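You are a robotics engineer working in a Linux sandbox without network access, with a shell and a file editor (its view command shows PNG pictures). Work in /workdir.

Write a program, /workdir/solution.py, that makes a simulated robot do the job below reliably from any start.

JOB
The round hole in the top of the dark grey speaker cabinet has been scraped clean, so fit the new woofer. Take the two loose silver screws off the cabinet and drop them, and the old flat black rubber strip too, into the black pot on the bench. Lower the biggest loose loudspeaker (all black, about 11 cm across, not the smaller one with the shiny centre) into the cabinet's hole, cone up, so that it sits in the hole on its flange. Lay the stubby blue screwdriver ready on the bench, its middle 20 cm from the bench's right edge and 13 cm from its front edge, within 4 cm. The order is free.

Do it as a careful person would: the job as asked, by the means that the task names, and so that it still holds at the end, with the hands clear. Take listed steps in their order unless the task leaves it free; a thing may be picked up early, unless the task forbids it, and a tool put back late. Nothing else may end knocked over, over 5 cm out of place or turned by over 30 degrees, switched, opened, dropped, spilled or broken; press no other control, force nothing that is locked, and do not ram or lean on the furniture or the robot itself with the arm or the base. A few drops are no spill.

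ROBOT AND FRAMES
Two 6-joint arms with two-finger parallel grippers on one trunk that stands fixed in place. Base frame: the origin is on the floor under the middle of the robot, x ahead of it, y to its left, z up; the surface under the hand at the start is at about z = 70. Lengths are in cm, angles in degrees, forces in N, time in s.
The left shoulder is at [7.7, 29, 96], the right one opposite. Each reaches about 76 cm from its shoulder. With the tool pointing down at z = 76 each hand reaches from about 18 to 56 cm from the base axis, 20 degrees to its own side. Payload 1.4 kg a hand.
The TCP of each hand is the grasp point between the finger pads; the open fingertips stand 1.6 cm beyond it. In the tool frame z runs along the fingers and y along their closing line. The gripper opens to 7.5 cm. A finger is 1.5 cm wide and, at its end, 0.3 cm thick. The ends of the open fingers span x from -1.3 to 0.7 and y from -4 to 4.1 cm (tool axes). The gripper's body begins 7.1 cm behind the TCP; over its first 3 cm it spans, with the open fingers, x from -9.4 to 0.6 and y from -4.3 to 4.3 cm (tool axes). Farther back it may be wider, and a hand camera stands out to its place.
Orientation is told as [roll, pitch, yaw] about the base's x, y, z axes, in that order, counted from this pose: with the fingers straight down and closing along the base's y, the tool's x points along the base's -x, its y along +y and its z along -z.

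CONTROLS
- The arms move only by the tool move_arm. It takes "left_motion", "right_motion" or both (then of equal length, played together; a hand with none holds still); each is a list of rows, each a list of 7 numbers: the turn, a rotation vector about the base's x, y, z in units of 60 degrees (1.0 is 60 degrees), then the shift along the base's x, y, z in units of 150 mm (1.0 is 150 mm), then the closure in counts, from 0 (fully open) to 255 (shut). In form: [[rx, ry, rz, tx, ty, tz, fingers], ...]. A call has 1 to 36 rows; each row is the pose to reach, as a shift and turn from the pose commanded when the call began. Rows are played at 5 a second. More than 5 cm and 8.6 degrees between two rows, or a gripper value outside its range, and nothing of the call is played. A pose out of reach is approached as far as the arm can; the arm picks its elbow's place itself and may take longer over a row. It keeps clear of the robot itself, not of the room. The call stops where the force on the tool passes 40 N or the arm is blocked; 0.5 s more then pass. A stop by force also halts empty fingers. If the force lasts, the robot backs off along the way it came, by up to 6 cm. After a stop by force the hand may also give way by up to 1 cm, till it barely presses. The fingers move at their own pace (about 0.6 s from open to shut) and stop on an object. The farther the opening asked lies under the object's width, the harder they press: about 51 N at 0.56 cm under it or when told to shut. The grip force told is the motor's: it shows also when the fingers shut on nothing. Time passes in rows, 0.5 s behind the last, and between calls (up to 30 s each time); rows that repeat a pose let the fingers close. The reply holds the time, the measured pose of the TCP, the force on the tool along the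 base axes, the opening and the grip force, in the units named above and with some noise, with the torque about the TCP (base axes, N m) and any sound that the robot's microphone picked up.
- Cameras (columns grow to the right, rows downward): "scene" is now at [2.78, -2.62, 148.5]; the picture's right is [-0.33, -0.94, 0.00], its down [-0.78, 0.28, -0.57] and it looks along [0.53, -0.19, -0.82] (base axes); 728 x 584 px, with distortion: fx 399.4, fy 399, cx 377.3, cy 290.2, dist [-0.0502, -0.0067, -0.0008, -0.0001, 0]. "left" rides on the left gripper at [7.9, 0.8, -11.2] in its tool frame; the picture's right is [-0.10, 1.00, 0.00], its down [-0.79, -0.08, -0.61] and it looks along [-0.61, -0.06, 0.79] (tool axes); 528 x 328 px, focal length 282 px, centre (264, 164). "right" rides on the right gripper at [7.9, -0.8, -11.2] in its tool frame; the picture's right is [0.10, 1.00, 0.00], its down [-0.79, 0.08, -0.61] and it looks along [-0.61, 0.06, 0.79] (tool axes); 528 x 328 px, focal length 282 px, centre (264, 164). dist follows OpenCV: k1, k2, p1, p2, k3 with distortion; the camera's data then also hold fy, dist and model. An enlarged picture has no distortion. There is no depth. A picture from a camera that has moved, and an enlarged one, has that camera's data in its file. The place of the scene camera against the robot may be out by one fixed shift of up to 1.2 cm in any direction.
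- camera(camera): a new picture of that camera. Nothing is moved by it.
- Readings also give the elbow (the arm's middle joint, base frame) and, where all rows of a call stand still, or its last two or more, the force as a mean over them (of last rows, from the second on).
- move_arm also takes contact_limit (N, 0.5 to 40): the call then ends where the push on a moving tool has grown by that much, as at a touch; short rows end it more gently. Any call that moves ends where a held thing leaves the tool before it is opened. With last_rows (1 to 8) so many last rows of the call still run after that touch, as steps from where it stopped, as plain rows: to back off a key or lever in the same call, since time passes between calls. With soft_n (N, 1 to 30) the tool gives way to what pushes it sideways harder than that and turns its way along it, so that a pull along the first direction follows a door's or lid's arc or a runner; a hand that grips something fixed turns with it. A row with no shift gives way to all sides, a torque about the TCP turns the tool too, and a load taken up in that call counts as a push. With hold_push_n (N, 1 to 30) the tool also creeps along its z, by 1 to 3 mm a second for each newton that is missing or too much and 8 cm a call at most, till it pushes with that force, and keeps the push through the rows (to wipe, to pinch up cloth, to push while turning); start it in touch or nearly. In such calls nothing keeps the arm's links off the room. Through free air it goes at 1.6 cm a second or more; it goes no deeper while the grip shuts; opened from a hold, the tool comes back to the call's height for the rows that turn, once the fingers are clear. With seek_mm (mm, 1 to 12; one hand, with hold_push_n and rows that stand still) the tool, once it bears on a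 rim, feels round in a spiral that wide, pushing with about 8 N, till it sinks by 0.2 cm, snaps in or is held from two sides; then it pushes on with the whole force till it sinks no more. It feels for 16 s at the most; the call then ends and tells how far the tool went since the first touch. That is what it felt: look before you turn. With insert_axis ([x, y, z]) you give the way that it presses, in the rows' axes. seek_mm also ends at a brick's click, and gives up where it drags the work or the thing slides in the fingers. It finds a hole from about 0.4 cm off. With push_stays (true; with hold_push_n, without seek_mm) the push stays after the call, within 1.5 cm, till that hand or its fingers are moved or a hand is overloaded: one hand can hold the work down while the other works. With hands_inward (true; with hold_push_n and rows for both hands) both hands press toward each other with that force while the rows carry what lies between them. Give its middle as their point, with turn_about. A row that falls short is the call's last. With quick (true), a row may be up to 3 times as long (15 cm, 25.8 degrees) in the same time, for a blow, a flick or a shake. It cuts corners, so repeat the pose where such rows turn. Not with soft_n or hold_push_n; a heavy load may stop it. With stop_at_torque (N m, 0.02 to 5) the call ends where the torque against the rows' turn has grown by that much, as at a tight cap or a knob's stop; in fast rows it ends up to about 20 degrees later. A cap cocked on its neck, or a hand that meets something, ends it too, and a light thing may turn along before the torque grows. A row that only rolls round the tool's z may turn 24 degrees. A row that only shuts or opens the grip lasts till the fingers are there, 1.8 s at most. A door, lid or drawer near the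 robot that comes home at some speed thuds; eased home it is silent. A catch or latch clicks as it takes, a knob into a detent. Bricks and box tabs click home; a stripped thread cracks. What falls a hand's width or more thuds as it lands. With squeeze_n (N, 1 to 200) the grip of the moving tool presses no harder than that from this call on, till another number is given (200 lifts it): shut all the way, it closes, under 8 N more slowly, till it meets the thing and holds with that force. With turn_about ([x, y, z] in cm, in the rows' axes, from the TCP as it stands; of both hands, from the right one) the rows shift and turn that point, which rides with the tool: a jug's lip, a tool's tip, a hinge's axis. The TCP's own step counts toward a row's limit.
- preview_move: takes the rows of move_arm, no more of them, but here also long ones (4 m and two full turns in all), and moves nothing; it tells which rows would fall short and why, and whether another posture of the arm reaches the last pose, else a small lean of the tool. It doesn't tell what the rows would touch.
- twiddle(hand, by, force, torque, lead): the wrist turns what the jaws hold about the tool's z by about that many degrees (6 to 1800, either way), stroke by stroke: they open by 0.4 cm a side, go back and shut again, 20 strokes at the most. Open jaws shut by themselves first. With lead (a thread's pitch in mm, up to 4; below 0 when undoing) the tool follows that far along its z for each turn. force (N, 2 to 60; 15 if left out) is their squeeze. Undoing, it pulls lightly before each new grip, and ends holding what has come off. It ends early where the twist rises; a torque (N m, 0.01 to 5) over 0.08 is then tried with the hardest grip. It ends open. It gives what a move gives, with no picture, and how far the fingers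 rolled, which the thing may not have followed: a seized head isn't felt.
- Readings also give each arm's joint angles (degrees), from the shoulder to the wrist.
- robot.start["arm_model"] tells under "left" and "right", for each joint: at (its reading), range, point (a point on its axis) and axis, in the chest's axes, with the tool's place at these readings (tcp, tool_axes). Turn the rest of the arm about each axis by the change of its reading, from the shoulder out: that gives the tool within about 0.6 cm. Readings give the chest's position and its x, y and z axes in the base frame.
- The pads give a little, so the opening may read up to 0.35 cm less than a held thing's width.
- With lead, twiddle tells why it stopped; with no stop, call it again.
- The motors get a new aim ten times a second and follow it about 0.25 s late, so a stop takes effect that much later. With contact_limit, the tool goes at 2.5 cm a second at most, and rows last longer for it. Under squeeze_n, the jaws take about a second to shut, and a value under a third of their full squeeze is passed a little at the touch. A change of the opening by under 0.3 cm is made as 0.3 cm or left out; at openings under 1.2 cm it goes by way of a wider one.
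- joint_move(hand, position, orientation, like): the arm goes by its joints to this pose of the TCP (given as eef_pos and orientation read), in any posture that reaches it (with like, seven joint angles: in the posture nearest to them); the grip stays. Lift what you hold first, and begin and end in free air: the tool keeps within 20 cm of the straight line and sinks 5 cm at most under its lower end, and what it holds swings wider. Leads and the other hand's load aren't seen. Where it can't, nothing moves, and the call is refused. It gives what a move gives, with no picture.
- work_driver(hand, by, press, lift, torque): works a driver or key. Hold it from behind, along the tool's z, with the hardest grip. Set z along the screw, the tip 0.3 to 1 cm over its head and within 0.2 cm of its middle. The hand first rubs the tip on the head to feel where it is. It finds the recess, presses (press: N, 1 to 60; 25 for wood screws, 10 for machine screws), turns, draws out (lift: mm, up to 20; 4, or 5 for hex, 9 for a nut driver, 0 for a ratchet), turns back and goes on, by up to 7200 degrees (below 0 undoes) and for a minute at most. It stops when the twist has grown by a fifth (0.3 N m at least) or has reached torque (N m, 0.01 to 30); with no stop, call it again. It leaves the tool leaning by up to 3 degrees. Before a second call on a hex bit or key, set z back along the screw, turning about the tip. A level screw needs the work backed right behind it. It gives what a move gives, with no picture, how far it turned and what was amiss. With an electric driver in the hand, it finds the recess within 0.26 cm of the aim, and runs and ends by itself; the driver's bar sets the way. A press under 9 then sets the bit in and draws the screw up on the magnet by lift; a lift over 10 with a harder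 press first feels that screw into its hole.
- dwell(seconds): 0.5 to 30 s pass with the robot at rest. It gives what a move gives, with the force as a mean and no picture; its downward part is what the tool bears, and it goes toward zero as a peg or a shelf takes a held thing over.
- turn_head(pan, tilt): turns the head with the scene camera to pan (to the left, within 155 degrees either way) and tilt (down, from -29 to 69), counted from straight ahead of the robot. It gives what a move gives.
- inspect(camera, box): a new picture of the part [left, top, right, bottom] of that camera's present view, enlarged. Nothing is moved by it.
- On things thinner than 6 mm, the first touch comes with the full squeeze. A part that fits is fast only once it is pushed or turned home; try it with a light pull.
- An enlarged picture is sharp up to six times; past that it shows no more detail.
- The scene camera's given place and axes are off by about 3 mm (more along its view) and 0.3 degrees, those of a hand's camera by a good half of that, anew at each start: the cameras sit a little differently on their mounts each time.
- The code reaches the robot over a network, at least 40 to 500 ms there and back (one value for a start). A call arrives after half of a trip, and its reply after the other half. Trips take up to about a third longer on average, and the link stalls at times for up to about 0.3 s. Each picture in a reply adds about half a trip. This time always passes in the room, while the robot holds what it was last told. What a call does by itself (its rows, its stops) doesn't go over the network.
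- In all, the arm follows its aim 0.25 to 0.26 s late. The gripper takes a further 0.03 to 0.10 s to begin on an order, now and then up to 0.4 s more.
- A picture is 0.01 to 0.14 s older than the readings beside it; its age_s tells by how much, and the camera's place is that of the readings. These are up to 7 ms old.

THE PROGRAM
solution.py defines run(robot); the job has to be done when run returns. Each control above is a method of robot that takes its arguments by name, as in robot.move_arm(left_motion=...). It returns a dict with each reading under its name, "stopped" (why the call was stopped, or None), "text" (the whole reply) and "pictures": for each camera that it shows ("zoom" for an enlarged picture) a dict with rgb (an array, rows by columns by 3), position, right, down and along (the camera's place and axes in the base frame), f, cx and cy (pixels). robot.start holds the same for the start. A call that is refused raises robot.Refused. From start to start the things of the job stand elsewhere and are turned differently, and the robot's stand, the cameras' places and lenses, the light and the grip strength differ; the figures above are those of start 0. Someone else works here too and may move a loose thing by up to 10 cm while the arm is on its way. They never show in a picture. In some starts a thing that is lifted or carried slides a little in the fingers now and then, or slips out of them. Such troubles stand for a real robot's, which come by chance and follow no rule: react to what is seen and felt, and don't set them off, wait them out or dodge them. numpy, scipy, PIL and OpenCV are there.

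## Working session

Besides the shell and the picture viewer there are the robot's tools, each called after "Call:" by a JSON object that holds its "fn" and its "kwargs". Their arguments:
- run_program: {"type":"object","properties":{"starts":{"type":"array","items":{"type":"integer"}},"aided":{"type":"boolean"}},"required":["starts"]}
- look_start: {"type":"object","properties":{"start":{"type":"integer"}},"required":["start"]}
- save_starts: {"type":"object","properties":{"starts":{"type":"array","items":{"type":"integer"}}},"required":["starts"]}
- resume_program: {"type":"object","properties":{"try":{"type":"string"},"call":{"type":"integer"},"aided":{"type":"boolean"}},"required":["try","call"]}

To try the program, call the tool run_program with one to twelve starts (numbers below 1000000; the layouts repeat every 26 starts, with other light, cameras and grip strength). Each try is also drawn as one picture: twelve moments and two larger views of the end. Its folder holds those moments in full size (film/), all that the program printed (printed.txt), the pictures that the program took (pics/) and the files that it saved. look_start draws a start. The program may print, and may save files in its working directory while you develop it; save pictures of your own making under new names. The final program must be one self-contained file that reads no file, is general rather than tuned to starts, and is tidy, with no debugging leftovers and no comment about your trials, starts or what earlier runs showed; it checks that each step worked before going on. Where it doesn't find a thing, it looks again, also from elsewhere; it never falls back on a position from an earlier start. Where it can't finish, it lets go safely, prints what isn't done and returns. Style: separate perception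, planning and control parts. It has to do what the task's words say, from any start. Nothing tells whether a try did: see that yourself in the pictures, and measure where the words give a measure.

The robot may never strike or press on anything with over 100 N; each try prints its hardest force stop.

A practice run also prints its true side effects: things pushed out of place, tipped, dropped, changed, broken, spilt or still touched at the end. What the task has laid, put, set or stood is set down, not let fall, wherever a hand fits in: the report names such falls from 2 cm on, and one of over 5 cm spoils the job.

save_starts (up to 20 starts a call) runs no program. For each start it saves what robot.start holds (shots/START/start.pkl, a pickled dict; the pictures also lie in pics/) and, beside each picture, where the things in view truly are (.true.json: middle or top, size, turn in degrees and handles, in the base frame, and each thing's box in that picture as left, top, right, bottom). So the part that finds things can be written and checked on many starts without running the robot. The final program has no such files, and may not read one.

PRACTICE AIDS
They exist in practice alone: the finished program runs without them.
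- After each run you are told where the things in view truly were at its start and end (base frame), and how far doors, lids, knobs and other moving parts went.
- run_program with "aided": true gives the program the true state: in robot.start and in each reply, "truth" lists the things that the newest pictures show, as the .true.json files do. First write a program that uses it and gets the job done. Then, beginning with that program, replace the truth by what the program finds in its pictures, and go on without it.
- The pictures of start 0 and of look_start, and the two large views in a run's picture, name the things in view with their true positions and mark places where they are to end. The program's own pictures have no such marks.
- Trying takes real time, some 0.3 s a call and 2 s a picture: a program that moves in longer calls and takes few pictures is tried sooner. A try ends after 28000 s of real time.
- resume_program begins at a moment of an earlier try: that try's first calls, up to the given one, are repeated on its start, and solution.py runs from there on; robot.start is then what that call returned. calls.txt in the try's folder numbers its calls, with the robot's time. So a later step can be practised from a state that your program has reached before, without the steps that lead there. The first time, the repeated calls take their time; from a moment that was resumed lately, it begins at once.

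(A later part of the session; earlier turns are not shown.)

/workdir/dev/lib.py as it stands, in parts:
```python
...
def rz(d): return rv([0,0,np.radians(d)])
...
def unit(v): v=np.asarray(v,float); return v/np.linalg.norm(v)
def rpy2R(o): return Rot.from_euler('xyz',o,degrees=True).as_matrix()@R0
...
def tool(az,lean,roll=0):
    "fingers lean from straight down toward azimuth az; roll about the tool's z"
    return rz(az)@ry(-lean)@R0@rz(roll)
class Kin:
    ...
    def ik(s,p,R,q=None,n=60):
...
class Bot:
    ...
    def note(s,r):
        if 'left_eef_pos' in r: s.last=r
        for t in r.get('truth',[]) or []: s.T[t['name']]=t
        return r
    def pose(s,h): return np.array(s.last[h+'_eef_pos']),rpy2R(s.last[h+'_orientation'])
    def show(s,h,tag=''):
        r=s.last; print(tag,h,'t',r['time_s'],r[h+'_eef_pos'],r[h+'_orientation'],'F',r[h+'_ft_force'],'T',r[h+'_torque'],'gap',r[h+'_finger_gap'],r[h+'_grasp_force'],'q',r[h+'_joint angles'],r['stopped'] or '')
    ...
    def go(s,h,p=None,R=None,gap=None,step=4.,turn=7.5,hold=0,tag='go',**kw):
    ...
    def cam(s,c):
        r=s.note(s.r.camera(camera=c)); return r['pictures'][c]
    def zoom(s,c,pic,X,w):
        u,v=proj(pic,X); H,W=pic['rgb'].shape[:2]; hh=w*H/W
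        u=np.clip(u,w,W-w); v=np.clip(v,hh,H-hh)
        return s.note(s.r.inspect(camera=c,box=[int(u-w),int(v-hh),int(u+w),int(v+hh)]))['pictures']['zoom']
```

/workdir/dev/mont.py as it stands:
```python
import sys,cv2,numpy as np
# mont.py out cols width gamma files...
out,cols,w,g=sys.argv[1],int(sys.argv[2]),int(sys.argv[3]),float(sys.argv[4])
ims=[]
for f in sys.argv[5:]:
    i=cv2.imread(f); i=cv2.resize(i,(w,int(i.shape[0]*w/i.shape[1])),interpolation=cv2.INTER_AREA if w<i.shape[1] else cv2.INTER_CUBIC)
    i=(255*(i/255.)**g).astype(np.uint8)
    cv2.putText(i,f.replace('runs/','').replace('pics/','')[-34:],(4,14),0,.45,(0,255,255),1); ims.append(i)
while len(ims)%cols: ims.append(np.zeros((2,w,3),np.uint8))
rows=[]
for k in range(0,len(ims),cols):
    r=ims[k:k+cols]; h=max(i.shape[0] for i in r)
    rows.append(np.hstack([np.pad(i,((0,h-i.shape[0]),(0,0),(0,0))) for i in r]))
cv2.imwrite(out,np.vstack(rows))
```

```bash
cd /workdir; cat > solution.py <<'E'
import sys,time; sys.path.insert(0,'/workdir/dev')
from lib import *
def run(robot):
    b=Bot(robot)
    t=time.time()
    r=b.go('left',[20,50,102],tool(50,15))
    print(list(r['pictures']),time.time()-t); print(r['text'])
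    W=np.array(b.T['new four-inch woofer']['centre'])
    d=W[:2]-[6,-30]; az=np.degrees(np.arctan2(d[1],d[0])); u=np.r_[unit(d),0]
    b.go('right',W-u*8+[0,0,22],tool(az,30))
    b.go('right',W-u*7+[0,0,8],tool(az,55))
    p=b.cam('right'); b.zoom('right',p,W,130)
    b.go('right',W-u*9+[0,0,2.5],tool(az,52))
    p=b.cam('right'); b.zoom('right',p,W,110)
    b.go('left',[28,12,82],tool(-80,55))
    p=b.cam('left')
    b.note(robot.turn_head(pan=-70,tilt=40)); b.cam('scene')
    b.note(robot.turn_head(pan=0,tilt=25)); b.cam('scene')
    b.note(robot.turn_head(pan=0,tilt=55)); b.cam('scene')
E
```

```text
(no output)
```

Call:
{"fn": "run_program", "kwargs": {"starts": [12], "aided": true}}

```text
start 12: the program ran to its end; ended at 17 s after 16 calls; force stops 0; side effects: none; picture: runs/004_start12/film.png
truly, at the start (base frame, cm): black rubber strip middle [33.9, 19.9, 70.1], turned 128.0 degrees; new four-inch woofer middle [45.3, 0.0, 72.4], turned 92.0 degrees; round woofer hole top [68.8, -8.7, 82.3], turned -54.0 degrees; stubby screwdriver middle [46.7, -21.1, 71.6], turned -169.0 degrees; repair bench top top [61.5, 34.8, 70.0], turned -90.0 degrees; low black pot middle [51.0, 19.1, 74.3], turned 17.0 degrees; iron socket switch middle [27.2, -10.0, 61.1], turned to -12.0 degrees (shut -12.0, open 12.0); right bench drawer middle [42.5, 18.0, 59.7], slid to 0.0 (shut 0.0, open 28.0); pink repair ticket middle [59.0, -3.8, 70.1], its own corners [[60.1, -0.2, 70.0], [55.3, -3.8, 70.0], [57.9, -7.4, 70.0], [62.7, -3.9, 70.0]], 100% lying open
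truly, at the end (base frame, cm): black rubber strip middle [33.9, 19.9, 70.1], turned 128.0 degrees; new four-inch woofer middle [45.3, 0.0, 72.4], turned 92.0 degrees; round woofer hole top [68.8, -8.7, 82.3], turned -54.0 degrees; stubby screwdriver middle [46.7, -21.1, 71.6], turned -169.0 degrees; repair bench top top [61.5, 34.8, 70.0], turned -90.0 degrees; iron socket switch middle [27.2, -10.0, 61.1], turned to -12.0 degrees (shut -12.0, open 12.0); pink repair ticket middle [59.0, -3.8, 70.1], its own corners [[60.1, -0.2, 70.0], [55.3, -3.8, 70.0], [57.9, -7.4, 70.0], [62.7, -3.9, 70.0]], 100% lying open; low black pot middle [51.0, 19.1, 74.3], turned 17.0 degrees; right bench drawer middle [42.5, 18.0, 59.7], slid to 0.0 (shut 0.0, open 28.0); subwoofer cabinet middle [70.7, -7.3, 80.8], turned -54.0 degrees; red speaker wire middle [70.9, 5.4, 72.3]; black speaker wire middle [70.9, 5.8, 72.4]; terminal tag middle [66.4, 21.8, 75.1], turned -40.0 degrees; black flat screwdriver middle [78.3, -22.6, 72.9], turned -83.0 degrees; amplifier board middle [65.6, 29.7, 76.6], turned -90.0 degrees; short cream wire middle [70.9, 20.1, 75.1], turned -90.0 degrees
truly, parts that move: iron socket switch turns from -12 (shut) to 12 (open) degrees: -12 at the start, -12 to -12 on the way, -12 at the end; right bench drawer slides from 0 (shut) to 280 (open) mm: 0 at the start, 0 to 0 on the way, 0 at the end
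go[ 20  50 102] left t 2.4 [19.72, 49.7, 101.91] [0.3, -14.4, 50.0] F [0.1, -1.8, -1.0] T [0.0, 0.05, 0.07] gap 7.49 0.0 q [-54.8, -10.0, 0.0, 104.0, 71.6, 89.1, -4.7] 
[] 1.2129404544830322
time_s: 2.4
left_eef_pos: [19.72, 49.7, 101.91]
left_orientation: [0.3, -14.4, 50.0]
left_ft_force: [0.1, -1.8, -1.0]
left_torque: [0.0, 0.05, 0.07]
left_finger_gap: 7.49
left_grasp_force: 0.0
left_joint angles: [-54.8, -10.0, 0.0, 104.0, 71.6, 89.1, -4.7]
left_elbow: [4.5, 27.89, 122.0]
right_eef_pos: [30.32, -14.63, 101.67]
right_orientation: [0.5, -1.1, 0.1]
right_ft_force: [-0.2, -0.3, -0.5]
right_torque: [0.0, 0.01, -0.01]
right_finger_gap: 7.49
right_grasp_force: 0.1
right_joint angles: [28.2, 11.2, 0.0, 83.7, 83.9, 90.1, 28.1]
right_elbow: [12.31, -26.6, 121.9]
left joints allow a turn about the tool's z of: [120.0, -130.0]
chest position: [-0.0, -0.01, 96.0]
chest axes: [[1.0, 0.0001, 0.0], [-0.0001, 1.0, 0.0], [0.0, 0.0, 1.0]]
head pan, tilt: [-20.0, 52.5]
go[38.94 -4.85 94.4 ] right t 4.3 [38.99, -5.03, 94.93] [-0.4, -30.5, 37.1] F [2.5, 1.9, 2.3] T [-0.1, 0.06, -0.08] gap 7.49 0.0 q [37.3, 13.2, 0.0, 99.3, 37.0, 90.5, 0.2] 
go[39.74 -4.25 80.4 ] right t 5.7 [39.77, -3.96, 80.22] [0.4, -54.9, 37.0] F [-1.2, 1.3, 2.4] T [-0.08, 0.1, -0.07] gap 7.49 0.0 q [37.7, 25.7, 0.0, 139.5, -40.0, 90.2, 0.4] 
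go[38.15 -5.46 74.9 ] right t 6.9 [38.24, -5.5, 75.01] [-0.4, -52.1, 38.1] F [1.5, 2.6, 2.1] T [-0.12, 0.16, -0.02] gap 7.49 0.1 q [37.2, 35.5, 0.0, 142.4, -50.0, 89.6, -0.6] 
go[28 12 82] left t 11.2 [28.11, 12.61, 82.04] [-0.7, -55.1, -79.1] F [-2.9, -0.7, -0.4] T [0.05, -0.03, 0.07] gap 7.49 0.1 q [17.7, 2.6, 0.0, 157.7, -14.1, 43.5, -46.9]
```

```bash
cd /workdir; ls runs/004_start12/pics/*.png; python3 dev/mont.py /tmp/a.png 3 600 0.6 $(ls runs/004_start12/pics/*.png | tail -n +4)
```

```text
runs/004_start12/pics/000_left.png
runs/004_start12/pics/000_right.png
runs/004_start12/pics/000_scene.png
runs/004_start12/pics/005_right.png
runs/004_start12/pics/006_zoom.png
runs/004_start12/pics/008_right.png
runs/004_start12/pics/009_zoom.png
runs/004_start12/pics/012_left.png
runs/004_start12/pics/014_scene.png
runs/004_start12/pics/016_scene.png
runs/004_start12/pics/018_scene.png
```

View /tmp/a.png

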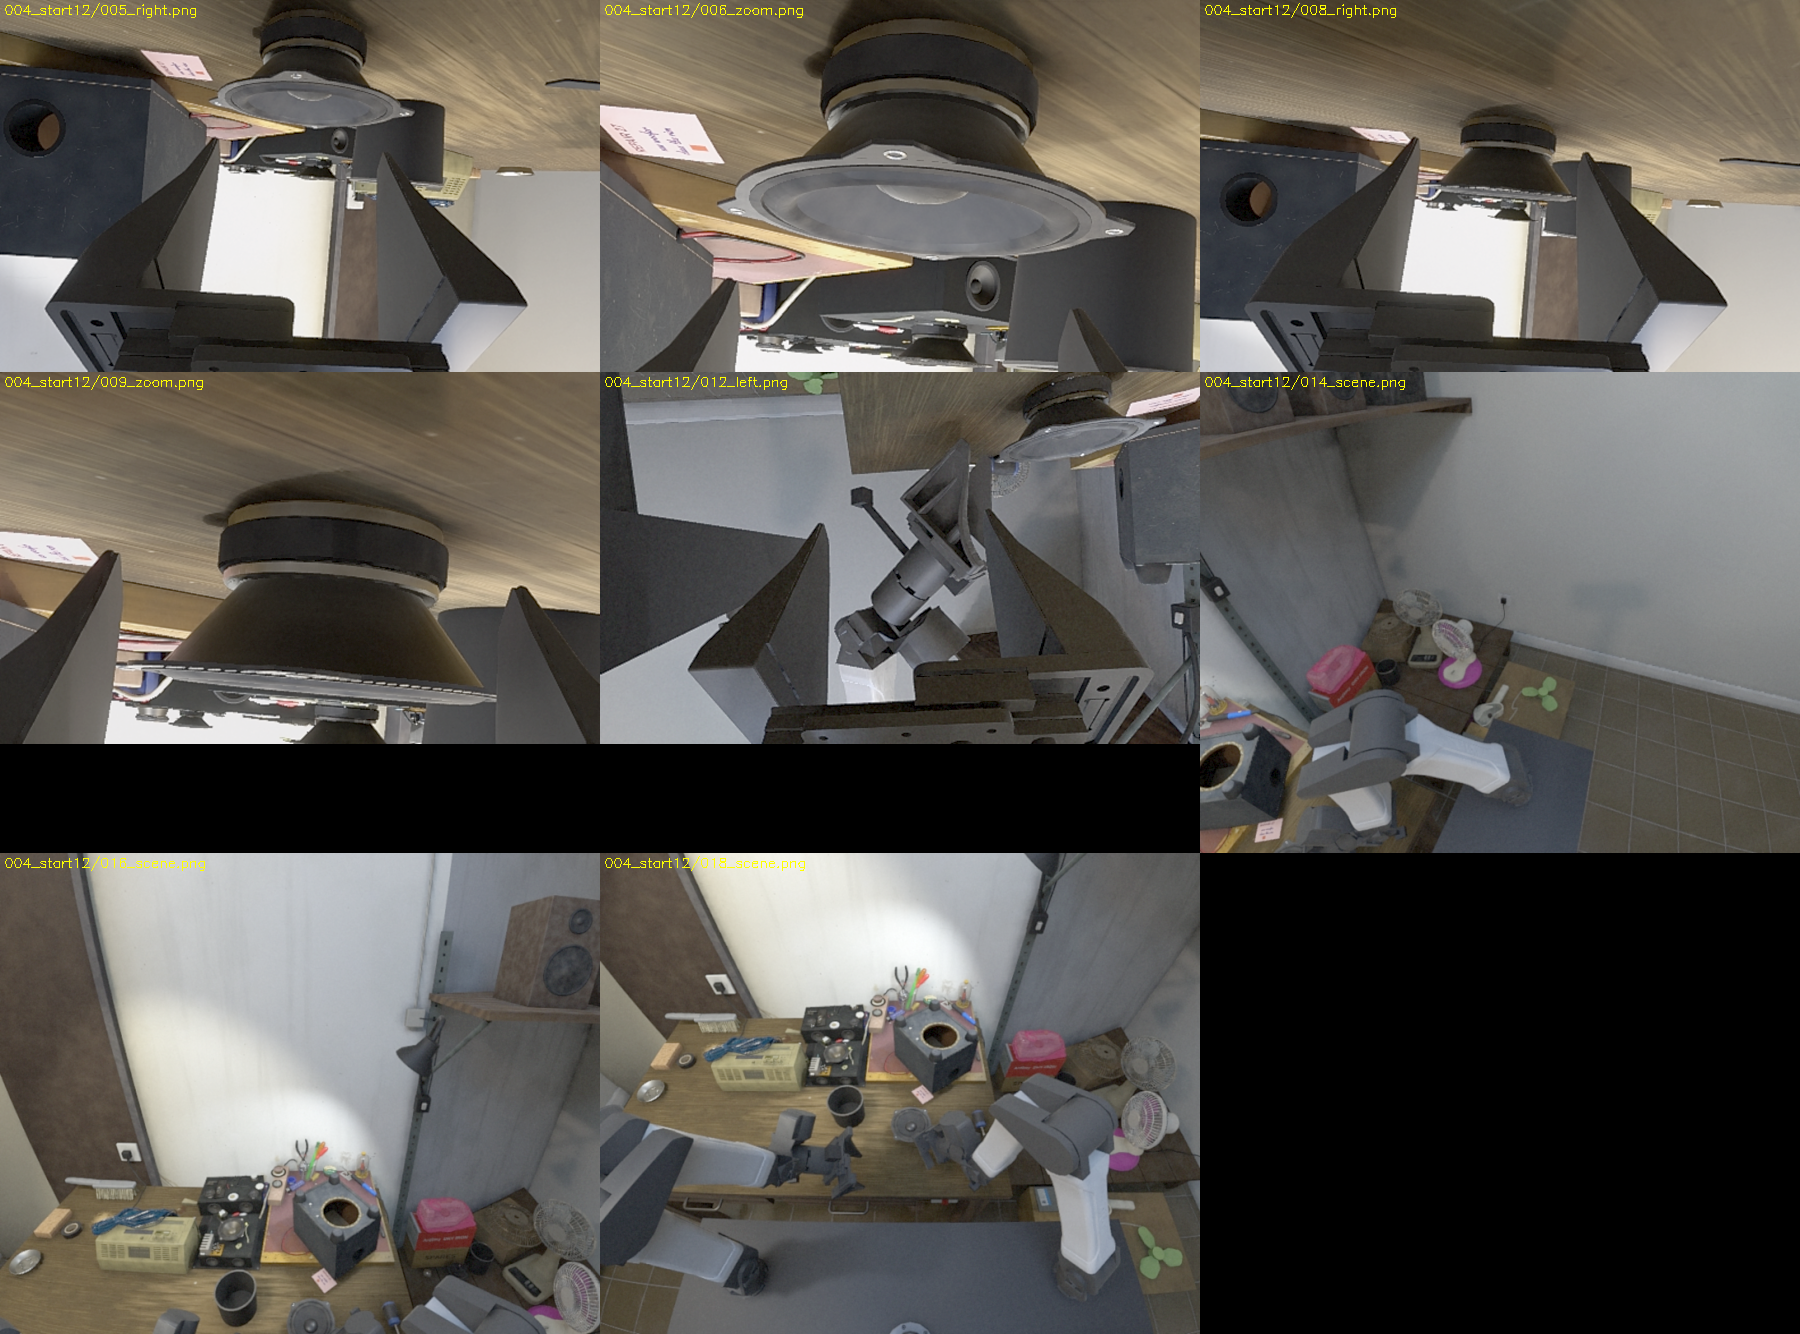

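```bash
cd /workdir; cat > solution.py <<'E'
import sys,time; sys.path.insert(0,'/workdir/dev')
from lib import *
def run(robot):
    b=Bot(robot)
    W=np.array(b.T['new four-inch woofer']['centre']); W[2]=74.65
    az=47; u=rz(az)[:,0]
    b.go('left',[34,12,95],tool(-50,40))
    b.go('left',[33,8,76],tool(-55,52))
    h='right'
    # height of the top
    b.go(h,W-u*2.7+[0,0,10],tool(37,8),gap=0)
    b.go(h,W-u*2.7+[0,0,3],tool(37,8))
    b.go(h,W-u*2.7+[0,0,-0.5],tool(37,8),contact_limit=8,step=.3)
    p=b.cam('left'); b.zoom('left',p,W-u*3,100)
    b.go(h,W-u*2.7+[0,0,12],tool(37,8))
    for roll in (90,-90):
        print(roll,b.kin[h].ik(W-u*7,tool(az,72,roll),[40,50,0,130,-70,90,0]))
    R=tool(az,72,90)
    b.go(h,W-u*10+[0,0,12],R,gap=2.5)
    b.go(h,W-u*9.5+[0,0,1],R)
    b.go(h,W-u*9.5+[0,0,.5],R)
    p=b.cam('left'); b.zoom('left',p,W-u*6,100); p=b.cam('right')
    b.go(h,W-u*6.2+[0,0,.5],R,step=.4)
    p=b.cam('left'); b.zoom('left',p,W-u*6,100); p=b.cam('right')
    b.go(h,gap=0,hold=4)
    p=b.cam('left'); b.zoom('left',p,W-u*6,100); p=b.cam('right')
    print(b.T['new four-inch woofer'])
    b.go(h,b.pose(h)[0]+[0,0,4],step=.7)
    p=b.cam('left'); b.zoom('left',p,W-u*3+[0,0,3],130); p=b.cam('right')
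    print(b.T['new four-inch woofer'])
    b.note(robot.dwell(seconds=10)); b.show(h); b.cam('right')
    print(b.T['new four-inch woofer'])
E
```

```text
(no output)
```

Call:
{"fn": "run_program", "kwargs": {"starts": [12], "aided": true}}

```text
start 12: the program ran to its end; ended at 33 s after 28 calls; force stops 0; side effects: none; picture: runs/005_start12/film.png
truly, at the start (base frame, cm): black rubber strip middle [33.9, 19.9, 70.1], turned 128.0 degrees; new four-inch woofer middle [45.3, 0.0, 72.4], turned 92.0 degrees; round woofer hole top [68.8, -8.7, 82.3], turned -54.0 degrees; stubby screwdriver middle [46.7, -21.1, 71.6], turned -169.0 degrees; repair bench top top [61.5, 34.8, 70.0], turned -90.0 degrees; low black pot middle [51.0, 19.1, 74.3], turned 17.0 degrees; iron socket switch middle [27.2, -10.0, 61.1], turned to -12.0 degrees (shut -12.0, open 12.0); right bench drawer middle [42.5, 18.0, 59.7], slid to 0.0 (shut 0.0, open 28.0); pink repair ticket middle [59.0, -3.8, 70.1], its own corners [[60.1, -0.2, 70.0], [55.3, -3.8, 70.0], [57.9, -7.4, 70.0], [62.7, -3.9, 70.0]], 100% lying open
truly, at the end (base frame, cm): new four-inch woofer middle [45.3, 0.0, 72.4], turned 92.0 degrees; round woofer hole top [68.8, -8.7, 82.3], turned -54.0 degrees; stubby screwdriver middle [46.7, -21.1, 71.6], turned -169.0 degrees; repair bench top top [61.5, 34.8, 70.0], turned -90.0 degrees; low black pot middle [51.0, 19.1, 74.3], turned 17.0 degrees; right bench drawer middle [42.5, 18.0, 59.7], slid to 0.0 (shut 0.0, open 28.0); pink repair ticket middle [59.0, -3.8, 70.1], its own corners [[60.1, -0.2, 70.0], [55.3, -3.8, 70.0], [57.9, -7.4, 70.0], [62.7, -3.9, 70.0]], 100% lying open; iron socket switch middle [27.2, -10.0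, 61.1], turned to -12.0 degrees (shut -12.0, open 12.0); subwoofer cabinet middle [70.7, -7.3, 80.8], turned -54.0 degrees; red speaker wire middle [70.9, 5.4, 72.3]; black speaker wire middle [70.9, 5.8, 72.4]; amplifier board middle [65.6, 29.7, 76.6], turned -90.0 degrees; black flat screwdriver middle [78.3, -22.6, 72.9], turned -83.0 degrees; three-inch woofer middle [69.9, 24.4, 76.7], turned -78.0 degrees; square speaker box middle [70.5, 25.3, 72.6], turned -90.0 degrees
truly, parts that move: iron socket switch turns from -12 (shut) to 12 (open) degrees: -12 at the start, -12 to -12 on the way, -12 at the end; right bench drawer slides from 0 (shut) to 280 (open) mm: 0 at the start, 0 to 0 on the way, 0 at the end
.0 35.6 q [36.7, 56.6, 0.0, 65.9, 48.8, 90.0, -0.4] 
go[43.46 -1.97 74.15] right t 8.6 [43.59, -1.85, 76.58] [-0.1, -8.1, 37.2] F [0.7, -0.4, 0.2] T [0.04, -0.05, 0.01] gap 0.0 35.1 q [36.9, 58.0, 0.0, 66.7, 47.2, 90.0, -0.3] stopped in row 6 (right hand): the force on the tool changed by as much as was asked; the commanded pose now lies on the row's line, as far along as the tool got
go[43.46 -1.97 86.65] right t 10.0 [43.46, -2.21, 85.94] [0.0, -6.4, 37.4] F [2.3, 2.2, -2.7] T [0.05, -0.06, 0.0] gap 0.0 35.0 q [36.7, 53.2, 0.0, 54.0, 66.4, 90.0, -0.8] 
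90 (array([ 20.92726287,  64.77396542,   0.        , 138.19935965,
       -88.        ,  65.28818049,  81.39938153]), np.float64(2.5512396161642092))
-90 (array([ 38.48869538,  66.47298439,   0.        , 145.27538476,
       -88.        ,  81.90561499, -92.63878852]), np.float64(8.567661889827319))
go[38.48 -7.31 86.65] right t 13.4 [38.52, -6.98, 87.7] [72.1, -0.7, -43.7] F [1.1, -0.5, 3.1] T [-0.06, 0.07, 0.03] gap 2.5 0.0 q [19.1, 25.2, 0.0, 154.9, -70.1, 64.4, 80.4] 
go[38.82 -6.95 75.65] right t 14.6 [38.74, -7.0, 80.78] [71.6, -0.3, -43.3] F [-0.9, -1.4, 1.9] T [-0.02, -0.05, 0.03] gap 2.5 0.1 q [18.7, 47.6, 0.0, 150.5, -87.6, 63.7, 80.3] 
go[38.82 -6.95 75.15] right t 15.3 [38.88, -7.0, 79.86] [70.8, 0.1, -43.1] F [-1.7, 0.8, 0.6] T [0.02, 0.02, -0.06] gap 2.5 0.1 q [18.6, 49.5, 0.0, 149.3, -87.2, 63.4, 80.1] 
go[41.07 -4.53 75.15] right t 17.6 [39.85, -5.99, 78.21] [70.8, 0.0, -42.7] F [-0.1, -2.1, 4.4] T [-0.03, 0.03, 0.03] gap 2.5 0.0 q [19.7, 54.1, 0.0, 144.6, -87.3, 64.1, 80.3] 
go[39.85 -5.99 78.21] right t 19.7 [39.86, -5.98, 78.22] [70.9, -0.1, -42.7] F [-1.4, -0.8, 2.7] T [0.0, 0.04, 0.03] gap 0.0 39.7 q [19.7, 54.1, 0.0, 144.6, -87.3, 64.1, 80.2] 
{'name': 'new four-inch woofer', 'centre': [45.3, 0.0, 72.4], 'size': [11.5, 11.5, 4.8], 'yaw': 92.0, 'tilt': 0, 'foot_top_z': [70.0, 74.8]}
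go[39.86 -5.98 82.22] right t 21.8 [40.02, -5.9, 81.88] [71.0, -0.2, -42.7] F [1.2, 0.5, -4.0] T [0.03, -0.07, 0.04] gap 0.0 40.3 q [19.8, 43.4, 0.0, 147.6, -79.8, 64.1, 80.2] 
{'name': 'new four-inch woofer', 'centre': [45.3, 0.0, 72.4], 'size': [11.5, 11.5, 4.8], 'yaw': 92.0, 'tilt': 0, 'foot_top_z': [70.0, 74.8]}
 right t 32.7 [39.98, -5.88, 81.92] [71.0, -0.2, -42.6] F [1.4, 0.0, -2.8] T [0.0, -0.08, 0.02] gap 0.0 39.9 q [19.8, 43.2, 0.0, 147.7, -79.7, 64.1, 80.2] 
{'name': 'new four-inch woofer', 'centre': [45.3, 0.0, 72.4], 'size': [11.5, 11.5, 4.8], 'yaw': 92.0, 'tilt': 0, 'foot_top_z': [70.0, 74.8]}
```

```bash
cd /workdir; head -5 runs/005_start12/printed.txt; python3 dev/mont.py /tmp/a.png 3 528 0.6 $(ls runs/005_start12/pics/*.png | tail -n +4 | sed -n '1p;2p;6p;7p;8p;11p')
```

```text
go[34 12 95] left t 2.4 [33.89, 11.91, 94.92] [-0.1, -39.4, -49.8] F [0.6, -1.1, 0.5] T [0.04, 0.04, 0.04] gap 7.49 0.0 q [28.4, -10.0, 0.0, 126.5, 26.1, 76.4, -16.9] 
go[33  8 76] left t 3.9 [33.33, 8.11, 76.29] [0.7, -52.8, -55.3] F [1.2, 0.6, 3.2] T [0.11, 0.04, 0.05] gap 7.49 0.0 q [32.1, 28.1, 0.0, 154.7, -53.4, 72.4, -14.4] 
go[43.46 -1.97 84.65] right t 5.9 [43.34, -2.09, 85.13] [0.0, -8.2, 36.4] F [-11.3, -7.6, -1.9] T [0.06, -0.04, -0.05] gap 0.0 35.4 q [36.8, 51.0, 0.0, 59.8, 61.1, 90.1, 0.4] 
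go[43.46 -1.97 77.65] right t 6.9 [43.81, -1.8, 77.97] [0.0, -8.6, 37.1] F [1.3, 0.8, 2.5] T [-0.09, 0.03, -0.04] gap 0.0 35.6 q [36.7, 56.6, 0.0, 65.9, 48.8, 90.0, -0.4] 
go[43.46 -1.97 74.15] right t 8.6 [43.59, -1.85, 76.58] [-0.1, -8.1, 37.2] F [0.7, -0.4, 0.2] T [0.04, -0.05, 0.01] gap 0.0 35.1 q [36.9, 58.0, 0.0, 66.7, 47.2, 90.0, -0.3] stopped in row 6 (right hand): the force on the tool changed by as much as was asked; the commanded pose now lies on the row's line, as far along as the tool got
```

View /tmp/a.png

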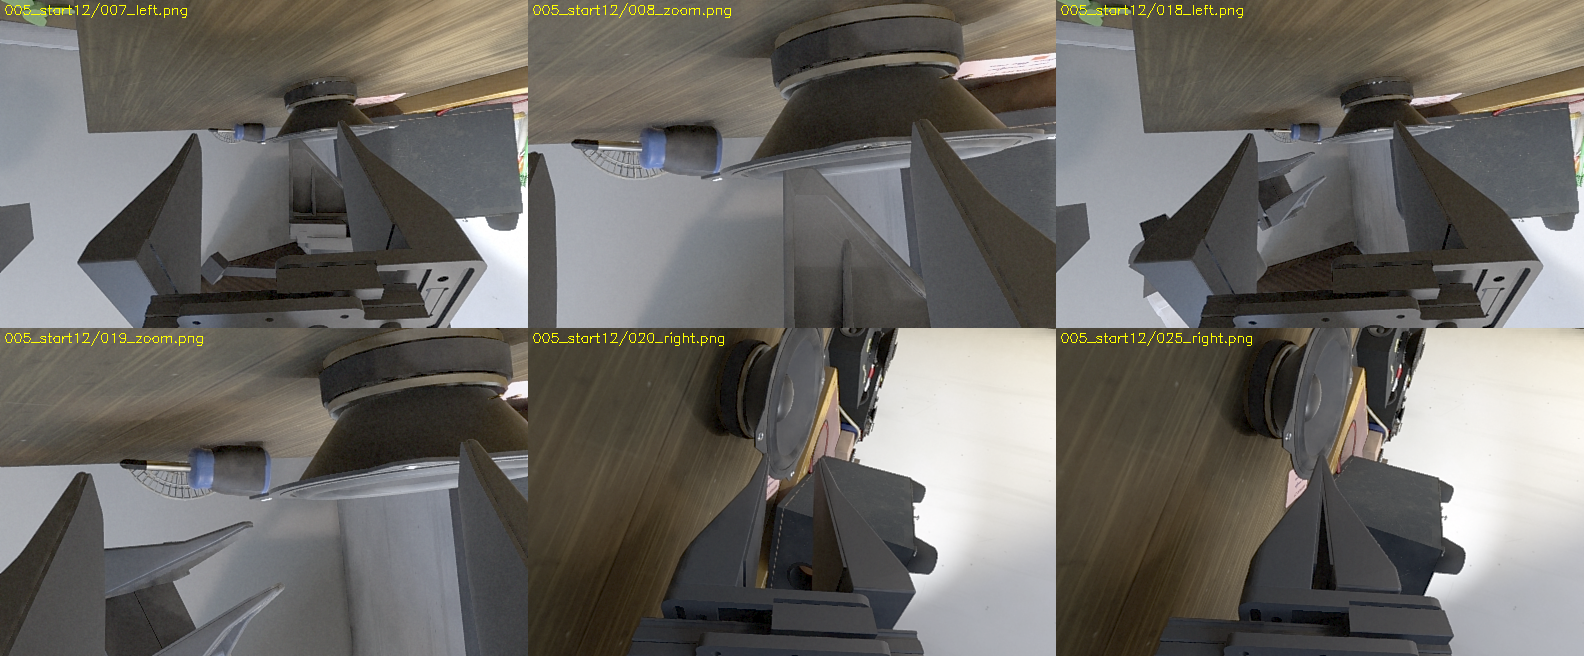

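```bash
cd /workdir; cat >> dev/lib.py <<'E'
LIM=np.array([[-148,173],[-88,118],[2,175],[-88,88],[2,178],[-118,118.]])
def aik(h,p,R):
    "joint angles (six) and the least margin to a limit in degrees"
    s=1 if h=='left' else -1
    W=np.asarray(p,float)-16.63*R[:,2]-4.4*R[:,0]-[6,30*s,96]
    az=np.arctan2(W[1],W[0]); e=np.array([np.cos(az),np.sin(az),0]); n=np.array([-e[1],e[0],0])
    z=R[:,2]; psi=np.arcsin(np.clip(z@n,-1,1)); phi=np.arctan2(-z[2],z@e)
    up=np.sin(phi)*e+[0,0,np.cos(phi)]
    roll=np.arctan2(np.cross(-up,R[:,0])@z,-up@R[:,0])
    a,b=W@e-2-7.4*np.cos(phi),W[2]+7.4*np.sin(phi); D=np.hypot(a,b); L1,L2=26.4,np.hypot(24.5,6)
    c=(D*D-L1*L1-L2*L2)/(2*L1*L2); over=max(0,D-51.55)
    bend=np.arccos(np.clip(c,-1,1))
    q2=np.arctan2(a,b)-np.arctan2(L2*np.sin(bend),L1+L2*np.cos(bend))
    q4=bend+np.arctan2(6,24.5)
    q=np.degrees([-s*az,q2,q4,phi-q2-q4+np.pi/2,np.pi/2+s*psi,-s*roll])
    m=min((q-LIM[:,0]).min(),(LIM[:,1]-q).min(),np.degrees(bend))
    return q,(m if over==0 else -over*10)
E
cat > /tmp/k.py <<'E'
import sys; sys.path.insert(0,'/workdir/dev')
from lib import *; from truth import truth
np.set_printoptions(precision=1,suppress=True)
print(aik('left',[28.11, 12.61, 82.04],rpy2R([-0.7, -55.1, -79.1])),[17.7, 2.6, 0.0, 157.7, -14.1, 43.5, -46.9])
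print(aik('right',[38.52, -6.98, 87.7],rpy2R([72.1, -0.7, -43.7])),[19.1, 25.2, 0.0, 154.9, -70.1, 64.4, 80.4])
print('max lean by radius (rows) and side angle (cols)')
for roll in (90,-90):
  print('roll',roll,'   ',*[f'{b:4d}' for b in range(-120,121,15)])
  for r in range(20,71,5):
    out=[]
    for beta in range(-120,121,15):
        p=np.array([6+r,-30,74.7])-6.7*rz(beta)[:,0]
        ok=[l for l in range(30,91,2) if aik('right',p,tool(beta,l,roll))[1]>4]
        out.append(max(ok) if ok else 0)
    print(f'{r:10d}',*[f'{o:4d}' for o in out])
E
python3 /tmp/k.py
```

```text
(array([ 17.7,   2.6, 157.7, -14. ,  43.4, -47. ]), np.float64(17.28506577186647)) [17.7, 2.6, 0.0, 157.7, -14.1, 43.5, -46.9]
(array([ 19.1,  25.2, 154.9, -70.1,  64.5,  80.4]), np.float64(17.861214876341393)) [19.1, 25.2, 0.0, 154.9, -70.1, 64.4, 80.4]
max lean by radius (rows) and side angle (cols)
roll 90     -120 -105  -90  -75  -60  -45  -30  -15    0   15   30   45   60   75   90  105  120
        20   64   72   80   90   90   90   90   90   90   90   90   90   88   80   72   66   58
        25   56   66   76   86   90   90   90    0    0    0   86   90   86   78   68   60   52
        30   50   60   72   82   90   90    0    0    0   48   80   86   84   76   64   52   44
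        35    0    0    0   80   88    0    0   42   46   56   74   84   84   74   58   44   34
        40    0    0    0    0   88    0    0   52   52   60   74   86   86   72   50   32    0
        45    0    0    0    0    0    0   66   58   58   66   76   86   84   66   34    0    0
        50    0    0    0    0    0   82   70   64   64   70   80   88   84   40    0    0    0
        55    0    0    0    0    0   84   76   70   70   76   84   90   86    0    0    0    0
        60    0    0    0    0   90   88   80   76   76   82   90   90   88    0    0    0    0
        65    0    0    0    0   90   90   88   84   84   90   90   90    0    0    0    0    0
        70    0    0    0    0    0   90   90   90   90   90   90    0    0    0    0    0    0
roll -90     -120 -105  -90  -75  -60  -45  -30  -15    0   15   30   45   60   75   90  105  120
        20   58   66   72   80   88   90   90   90   90   60   90   90   90   90   80   72   64
        25   52   60   68   78   86   90   86    0    0    0   90   90   90   86   76   66   56
        30   44   52   64   76   84   86   80   48    0    0    0   90   90   82   72   60   50
        35   34   44   58   74   84   84   74   56   46   42    0    0   88   80    0    0    0
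        40    0   32   50   72   86   86   74   60   52   52    0    0   88    0    0    0    0
        45    0    0   34   66   84   86   76   66   58   58   66    0    0    0    0    0    0
        50    0    0    0   40   84   88   80   70   64   64   70   82    0    0    0    0    0
        55    0    0    0    0   86   90   84   76   70   70   76   84    0    0    0    0    0
        60    0    0    0    0   88   90   90   82   76   76   80   88   90    0    0    0    0
        65    0    0    0    0    0   90   90   90   84   84   88   90   90    0    0    0    0
        70    0    0    0    0    0    0   90   90   90   90   90   90    0    0    0    0    0
```

```bash
cd /workdir; cat > solution.py <<'E'
import sys,time; sys.path.insert(0,'/workdir/dev')
from lib import *
def run(robot):
    b=Bot(robot)
    def w(): t=b.T['new four-inch woofer']; print('   W',t['centre'],t['yaw'],t['tilt'],t['foot_top_z'])
    W=np.array(b.T['new four-inch woofer']['centre']); W[2]=74.65
    az=47; u=rz(az)[:,0]
    b.go('left',[34,12,95],tool(-50,40),tag='')
    b.go('left',[33,6,76],tool(-55,52),tag='')
    h='right'
    b.go(h,W-u*2.7+[0,0,10],tool(37,8),gap=0,tag='')
    b.go(h,W-u*2.7+[0,0,3],tool(37,8),tag='')
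    b.go(h,W-u*2.7+[0,0,0.2],tool(37,8),step=.3,hold=2)
    p=b.cam('left'); b.zoom('left',p,W-u*3,100); w()
    b.go(h,W-u*2.7+[0,0,12],tool(37,8),tag='')
    R=tool(az,67,90)
    b.go(h,W-u*10+[0,0,12],R,gap=2.5,tag='')
    b.go(h,W-u*9+[0,0,1],R,tag='')
    b.go(h,W-u*9+[0,0,.5],R)
    p=b.cam('left'); b.zoom('left',p,W-u*6,100); p=b.cam('right')
    b.go(h,W-u*6.0+[0,0,.5],R,step=.4)
    p=b.cam('left'); b.zoom('left',p,W-u*6,100); p=b.cam('right'); w()
    b.go(h,gap=0,hold=4)
    p=b.cam('left'); b.zoom('left',p,W-u*6,100); p=b.cam('right'); w()
    b.go(h,b.pose(h)[0]+[0,0,7],step=.7)
    p=b.cam('left'); b.zoom('left',p,W-u*3+[0,0,3],130); p=b.cam('right'); w()
    b.note(robot.dwell(seconds=10)); b.show(h); b.cam('right'); w()
E
```

```text
(no output)
```

Call:
{"fn": "run_program", "kwargs": {"starts": [12], "aided": true}}

```text
start 12: the program ran to its end; ended at 35 s after 28 calls; force stops 0; side effects: new woofer is still touched; picture: runs/006_start12/film.png
truly, at the start (base frame, cm): black rubber strip middle [33.9, 19.9, 70.1], turned 128.0 degrees; new four-inch woofer middle [45.3, 0.0, 72.4], turned 92.0 degrees; round woofer hole top [68.8, -8.7, 82.3], turned -54.0 degrees; stubby screwdriver middle [46.7, -21.1, 71.6], turned -169.0 degrees; repair bench top top [61.5, 34.8, 70.0], turned -90.0 degrees; low black pot middle [51.0, 19.1, 74.3], turned 17.0 degrees; iron socket switch middle [27.2, -10.0, 61.1], turned to -12.0 degrees (shut -12.0, open 12.0); right bench drawer middle [42.5, 18.0, 59.7], slid to 0.0 (shut 0.0, open 28.0); pink repair ticket middle [59.0, -3.8, 70.1], its own corners [[60.1, -0.2, 70.0], [55.3, -3.8, 70.0], [57.9, -7.4, 70.0], [62.7, -3.9, 70.0]], 100% lying open
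truly, at the end (base frame, cm): new four-inch woofer middle [43.0, -1.6, 73.7], turned 95.0 degrees; round woofer hole top [68.8, -8.7, 82.3], turned -54.0 degrees; stubby screwdriver middle [46.7, -21.1, 71.6], turned -169.0 degrees; repair bench top top [61.5, 34.8, 70.0], turned -90.0 degrees; pink repair ticket middle [59.0, -3.8, 70.1], its own corners [[60.1, -0.2, 70.0], [55.3, -3.8, 70.0], [57.9, -7.4, 70.0], [62.7, -3.9, 70.0]], 100% lying open; low black pot middle [51.0, 19.1, 74.3], turned 17.0 degrees; right bench drawer middle [42.5, 18.0, 59.7], slid to 0.0 (shut 0.0, open 28.0); iron socket switch middle [27.2, -10.0, 61.1], turned to -12.0 degrees (shut -12.0, open 12.0); subwoofer cabinet middle [70.7, -7.3, 80.8], turned -54.0 degrees; red speaker wire middle [70.9, 5.4, 72.3]; black speaker wire middle [70.9, 5.8, 72.4]; terminal tag middle [66.4, 21.8, 75.1], turned -40.0 degrees; black flat screwdriver middle [78.3, -22.6, 72.9], turned -83.0 degrees; short cream wire middle [70.9, 20.1, 75.1], turned -90.0 degrees; amplifier board middle [65.6, 29.7, 76.6], turned -90.0 degrees; three-inch woofer middle [69.9, 24.4, 76.7], turned -78.0 degrees
truly, parts that move: iron socket switch turns from -12 (shut) to 12 (open) degrees: -12 at the start, -12 to -12 on the way, -12 at the end; right bench drawer slides from 0 (shut) to 280 (open) mm: 0 at the start, 0 to 0 on the way, 0 at the end
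go[43.46 -1.97 74.85] right t 10.1 [44.17, -1.26, 75.96] [0.3, -10.2, 37.5] F [1.4, 1.0, 4.2] T [-0.15, 0.05, -0.01] gap 0.0 35.5 q [36.9, 58.3, 0.0, 67.6, 43.9, 89.6, -0.6] 
   W [45.3, 0.0, 72.4] 92.0 0 [70.0, 74.8]
go[39.16 -6.58 75.15] right t 16.7 [39.16, -6.67, 75.0] [66.7, 0.1, -43.1] F [0.6, -0.1, 3.4] T [-0.03, 0.06, -0.06] gap 2.5 0.0 q [19.4, 58.6, 0.0, 143.6, -86.3, 64.9, 78.5] 
go[41.21 -4.39 75.15] right t 19.3 [41.09, -4.39, 75.26] [67.6, 0.0, -42.7] F [-1.7, -2.0, 1.8] T [-0.02, -0.04, 0.04] gap 2.5 0.0 q [22.1, 58.3, 0.0, 137.9, -81.7, 66.9, 79.8] 
   W [45.2, -0.1, 72.4] 91.0 0 [70.0, 74.8]
go[41.09 -4.39 75.26] right t 21.4 [42.15, -3.73, 77.57] [73.4, -1.6, -42.4] F [0.6, -0.1, 1.1] T [0.25, -0.19, 0.03] gap 0.32 52.3 q [22.2, 58.0, 0.0, 137.1, -86.9, 66.2, 80.7] 
   W [45.9, 0.4, 73.1] 94.0 14 [68.8, 77.4]
go[42.15 -3.73 84.57] right t 24.3 [40.31, -4.91, 79.74] [62.6, 1.5, -43.7] F [1.4, 0.8, -8.4] T [-0.03, 0.0, 0.01] gap 0.19 51.8 q [22.2, 41.2, 0.0, 143.8, -65.4, 68.1, 79.7] 
   W [43.0, -1.6, 73.7] 95.0 30 [67.6, 79.8]
 right t 35.2 [40.29, -4.92, 79.75] [62.6, 1.5, -43.7] F [0.9, 0.6, -7.4] T [0.01, -0.01, 0.05] gap 0.19 52.0 q [22.2, 41.2, 0.0, 143.9, -65.3, 68.1, 79.7] 
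   W [43.0, -1.6, 73.7] 95.0 30 [67.6, 79.8]
```

```bash
cd /workdir; python3 dev/mont.py /tmp/a.png 3 528 0.6 $(ls runs/006_start12/pics/*.png | tail -n +4 | sed -n '2p;4p;5p;7p;8p;10p;11p;13p;14p')
```

```text
(no output)
```

View /tmp/a.png

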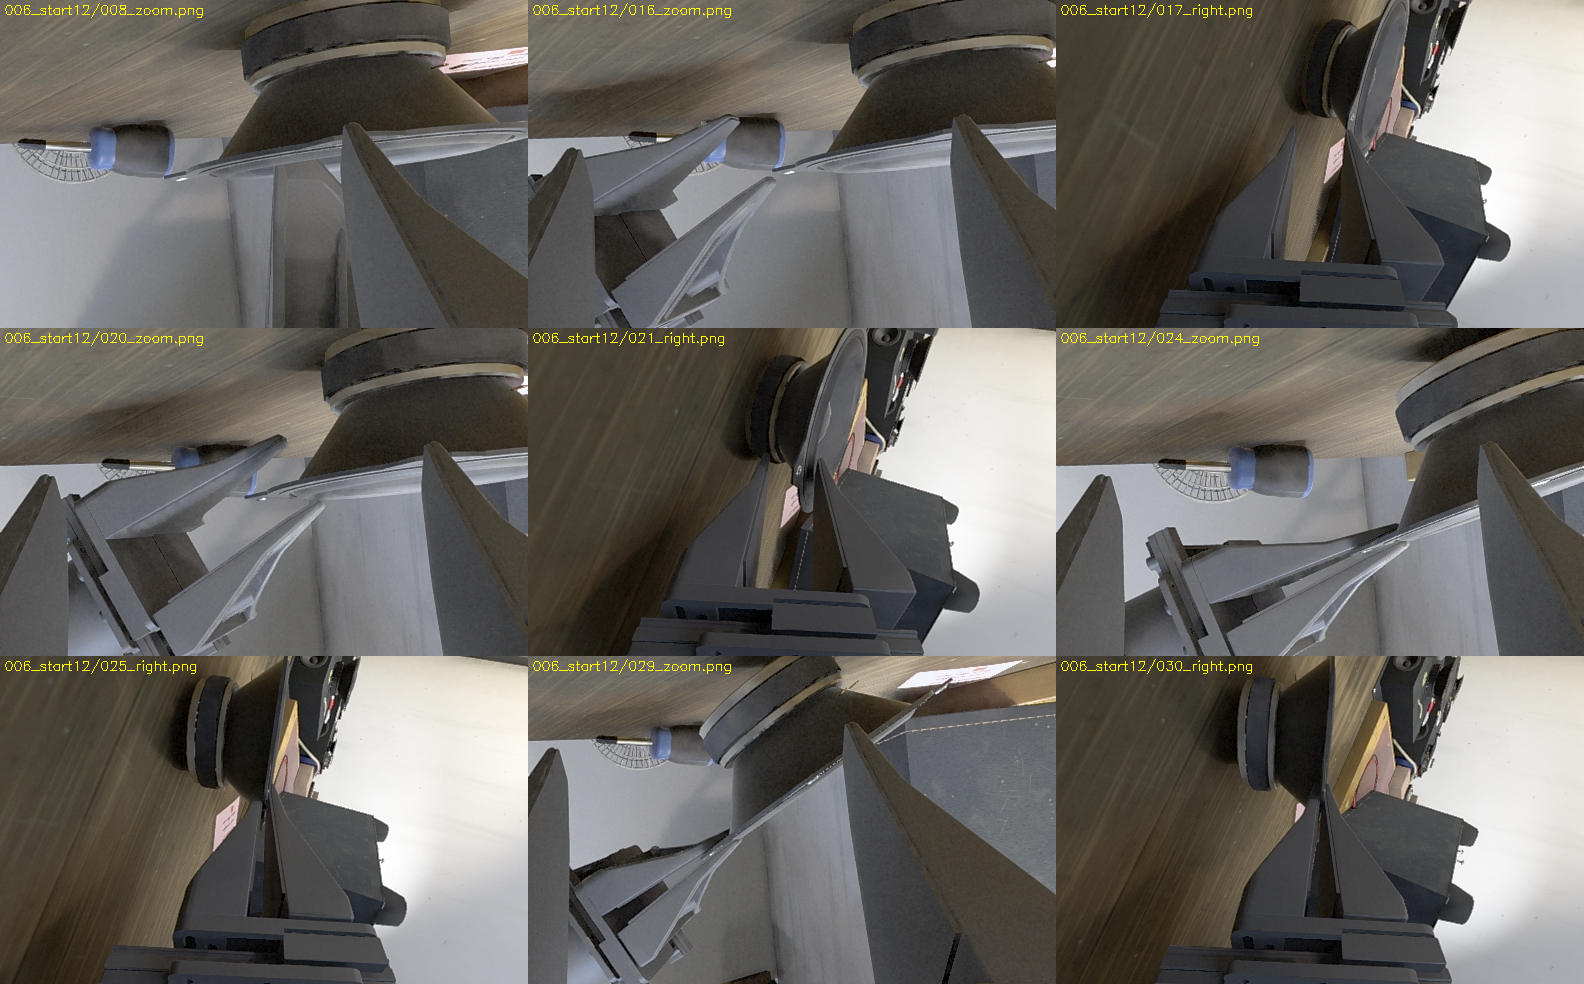

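```bash
cd /workdir; tail -3 runs/006_start12/calls.txt; cat > solution.py <<'E'
import sys,time; sys.path.insert(0,'/workdir/dev')
from lib import *
def run(robot):
    b=Bot(robot); h='right'
    def w():
        b.cam('right'); t=b.T['new four-inch woofer']; print('   W',t['centre'],t['yaw'],t['tilt'],'in tool',np.round(b.pose(h)[1].T@(t['centre']-b.pose(h)[0]),2)); return np.array(t['centre'])
    b.go(h,b.pose(h)[0]+[0,0,8],step=1); w()
    b.go(h,[44,-12,96],tool(42,88,90),step=1.5,turn=3); w()
    H=np.array([68.8,-8.7,84.8]); u=rz(36)[:,0]; R=tool(36,90,90)
    b.go('left',[36,12,96],tool(-35,65),tag='')
    b.go('left',[53,6,93],tool(-45,50),tag='')
    b.go(h,H-u*6.7+[0,0,9],R,step=1.5,turn=3); c=w()
    for dz in (6,3,1.5,.8,.3):
        b.go(h,b.pose(h)[0]+H+[0,0,dz]-c,R,step=.5,turn=2); c=w()
        p=b.cam('left'); 
    b.zoom('left',p,H-u*4+[0,0,2],110)
    b.go(h,gap=1.4,hold=3); w(); b.zoom('left',p,H-u*4+[0,0,2],110)
    b.go(h,b.pose(h)[0]-u*5,step=.4); w(); b.zoom('left',p,H-u*4+[0,0,2],110)
E
```

```text
26 24.6 s camera
27 35.2 s dwell
28 35.3 s camera
```

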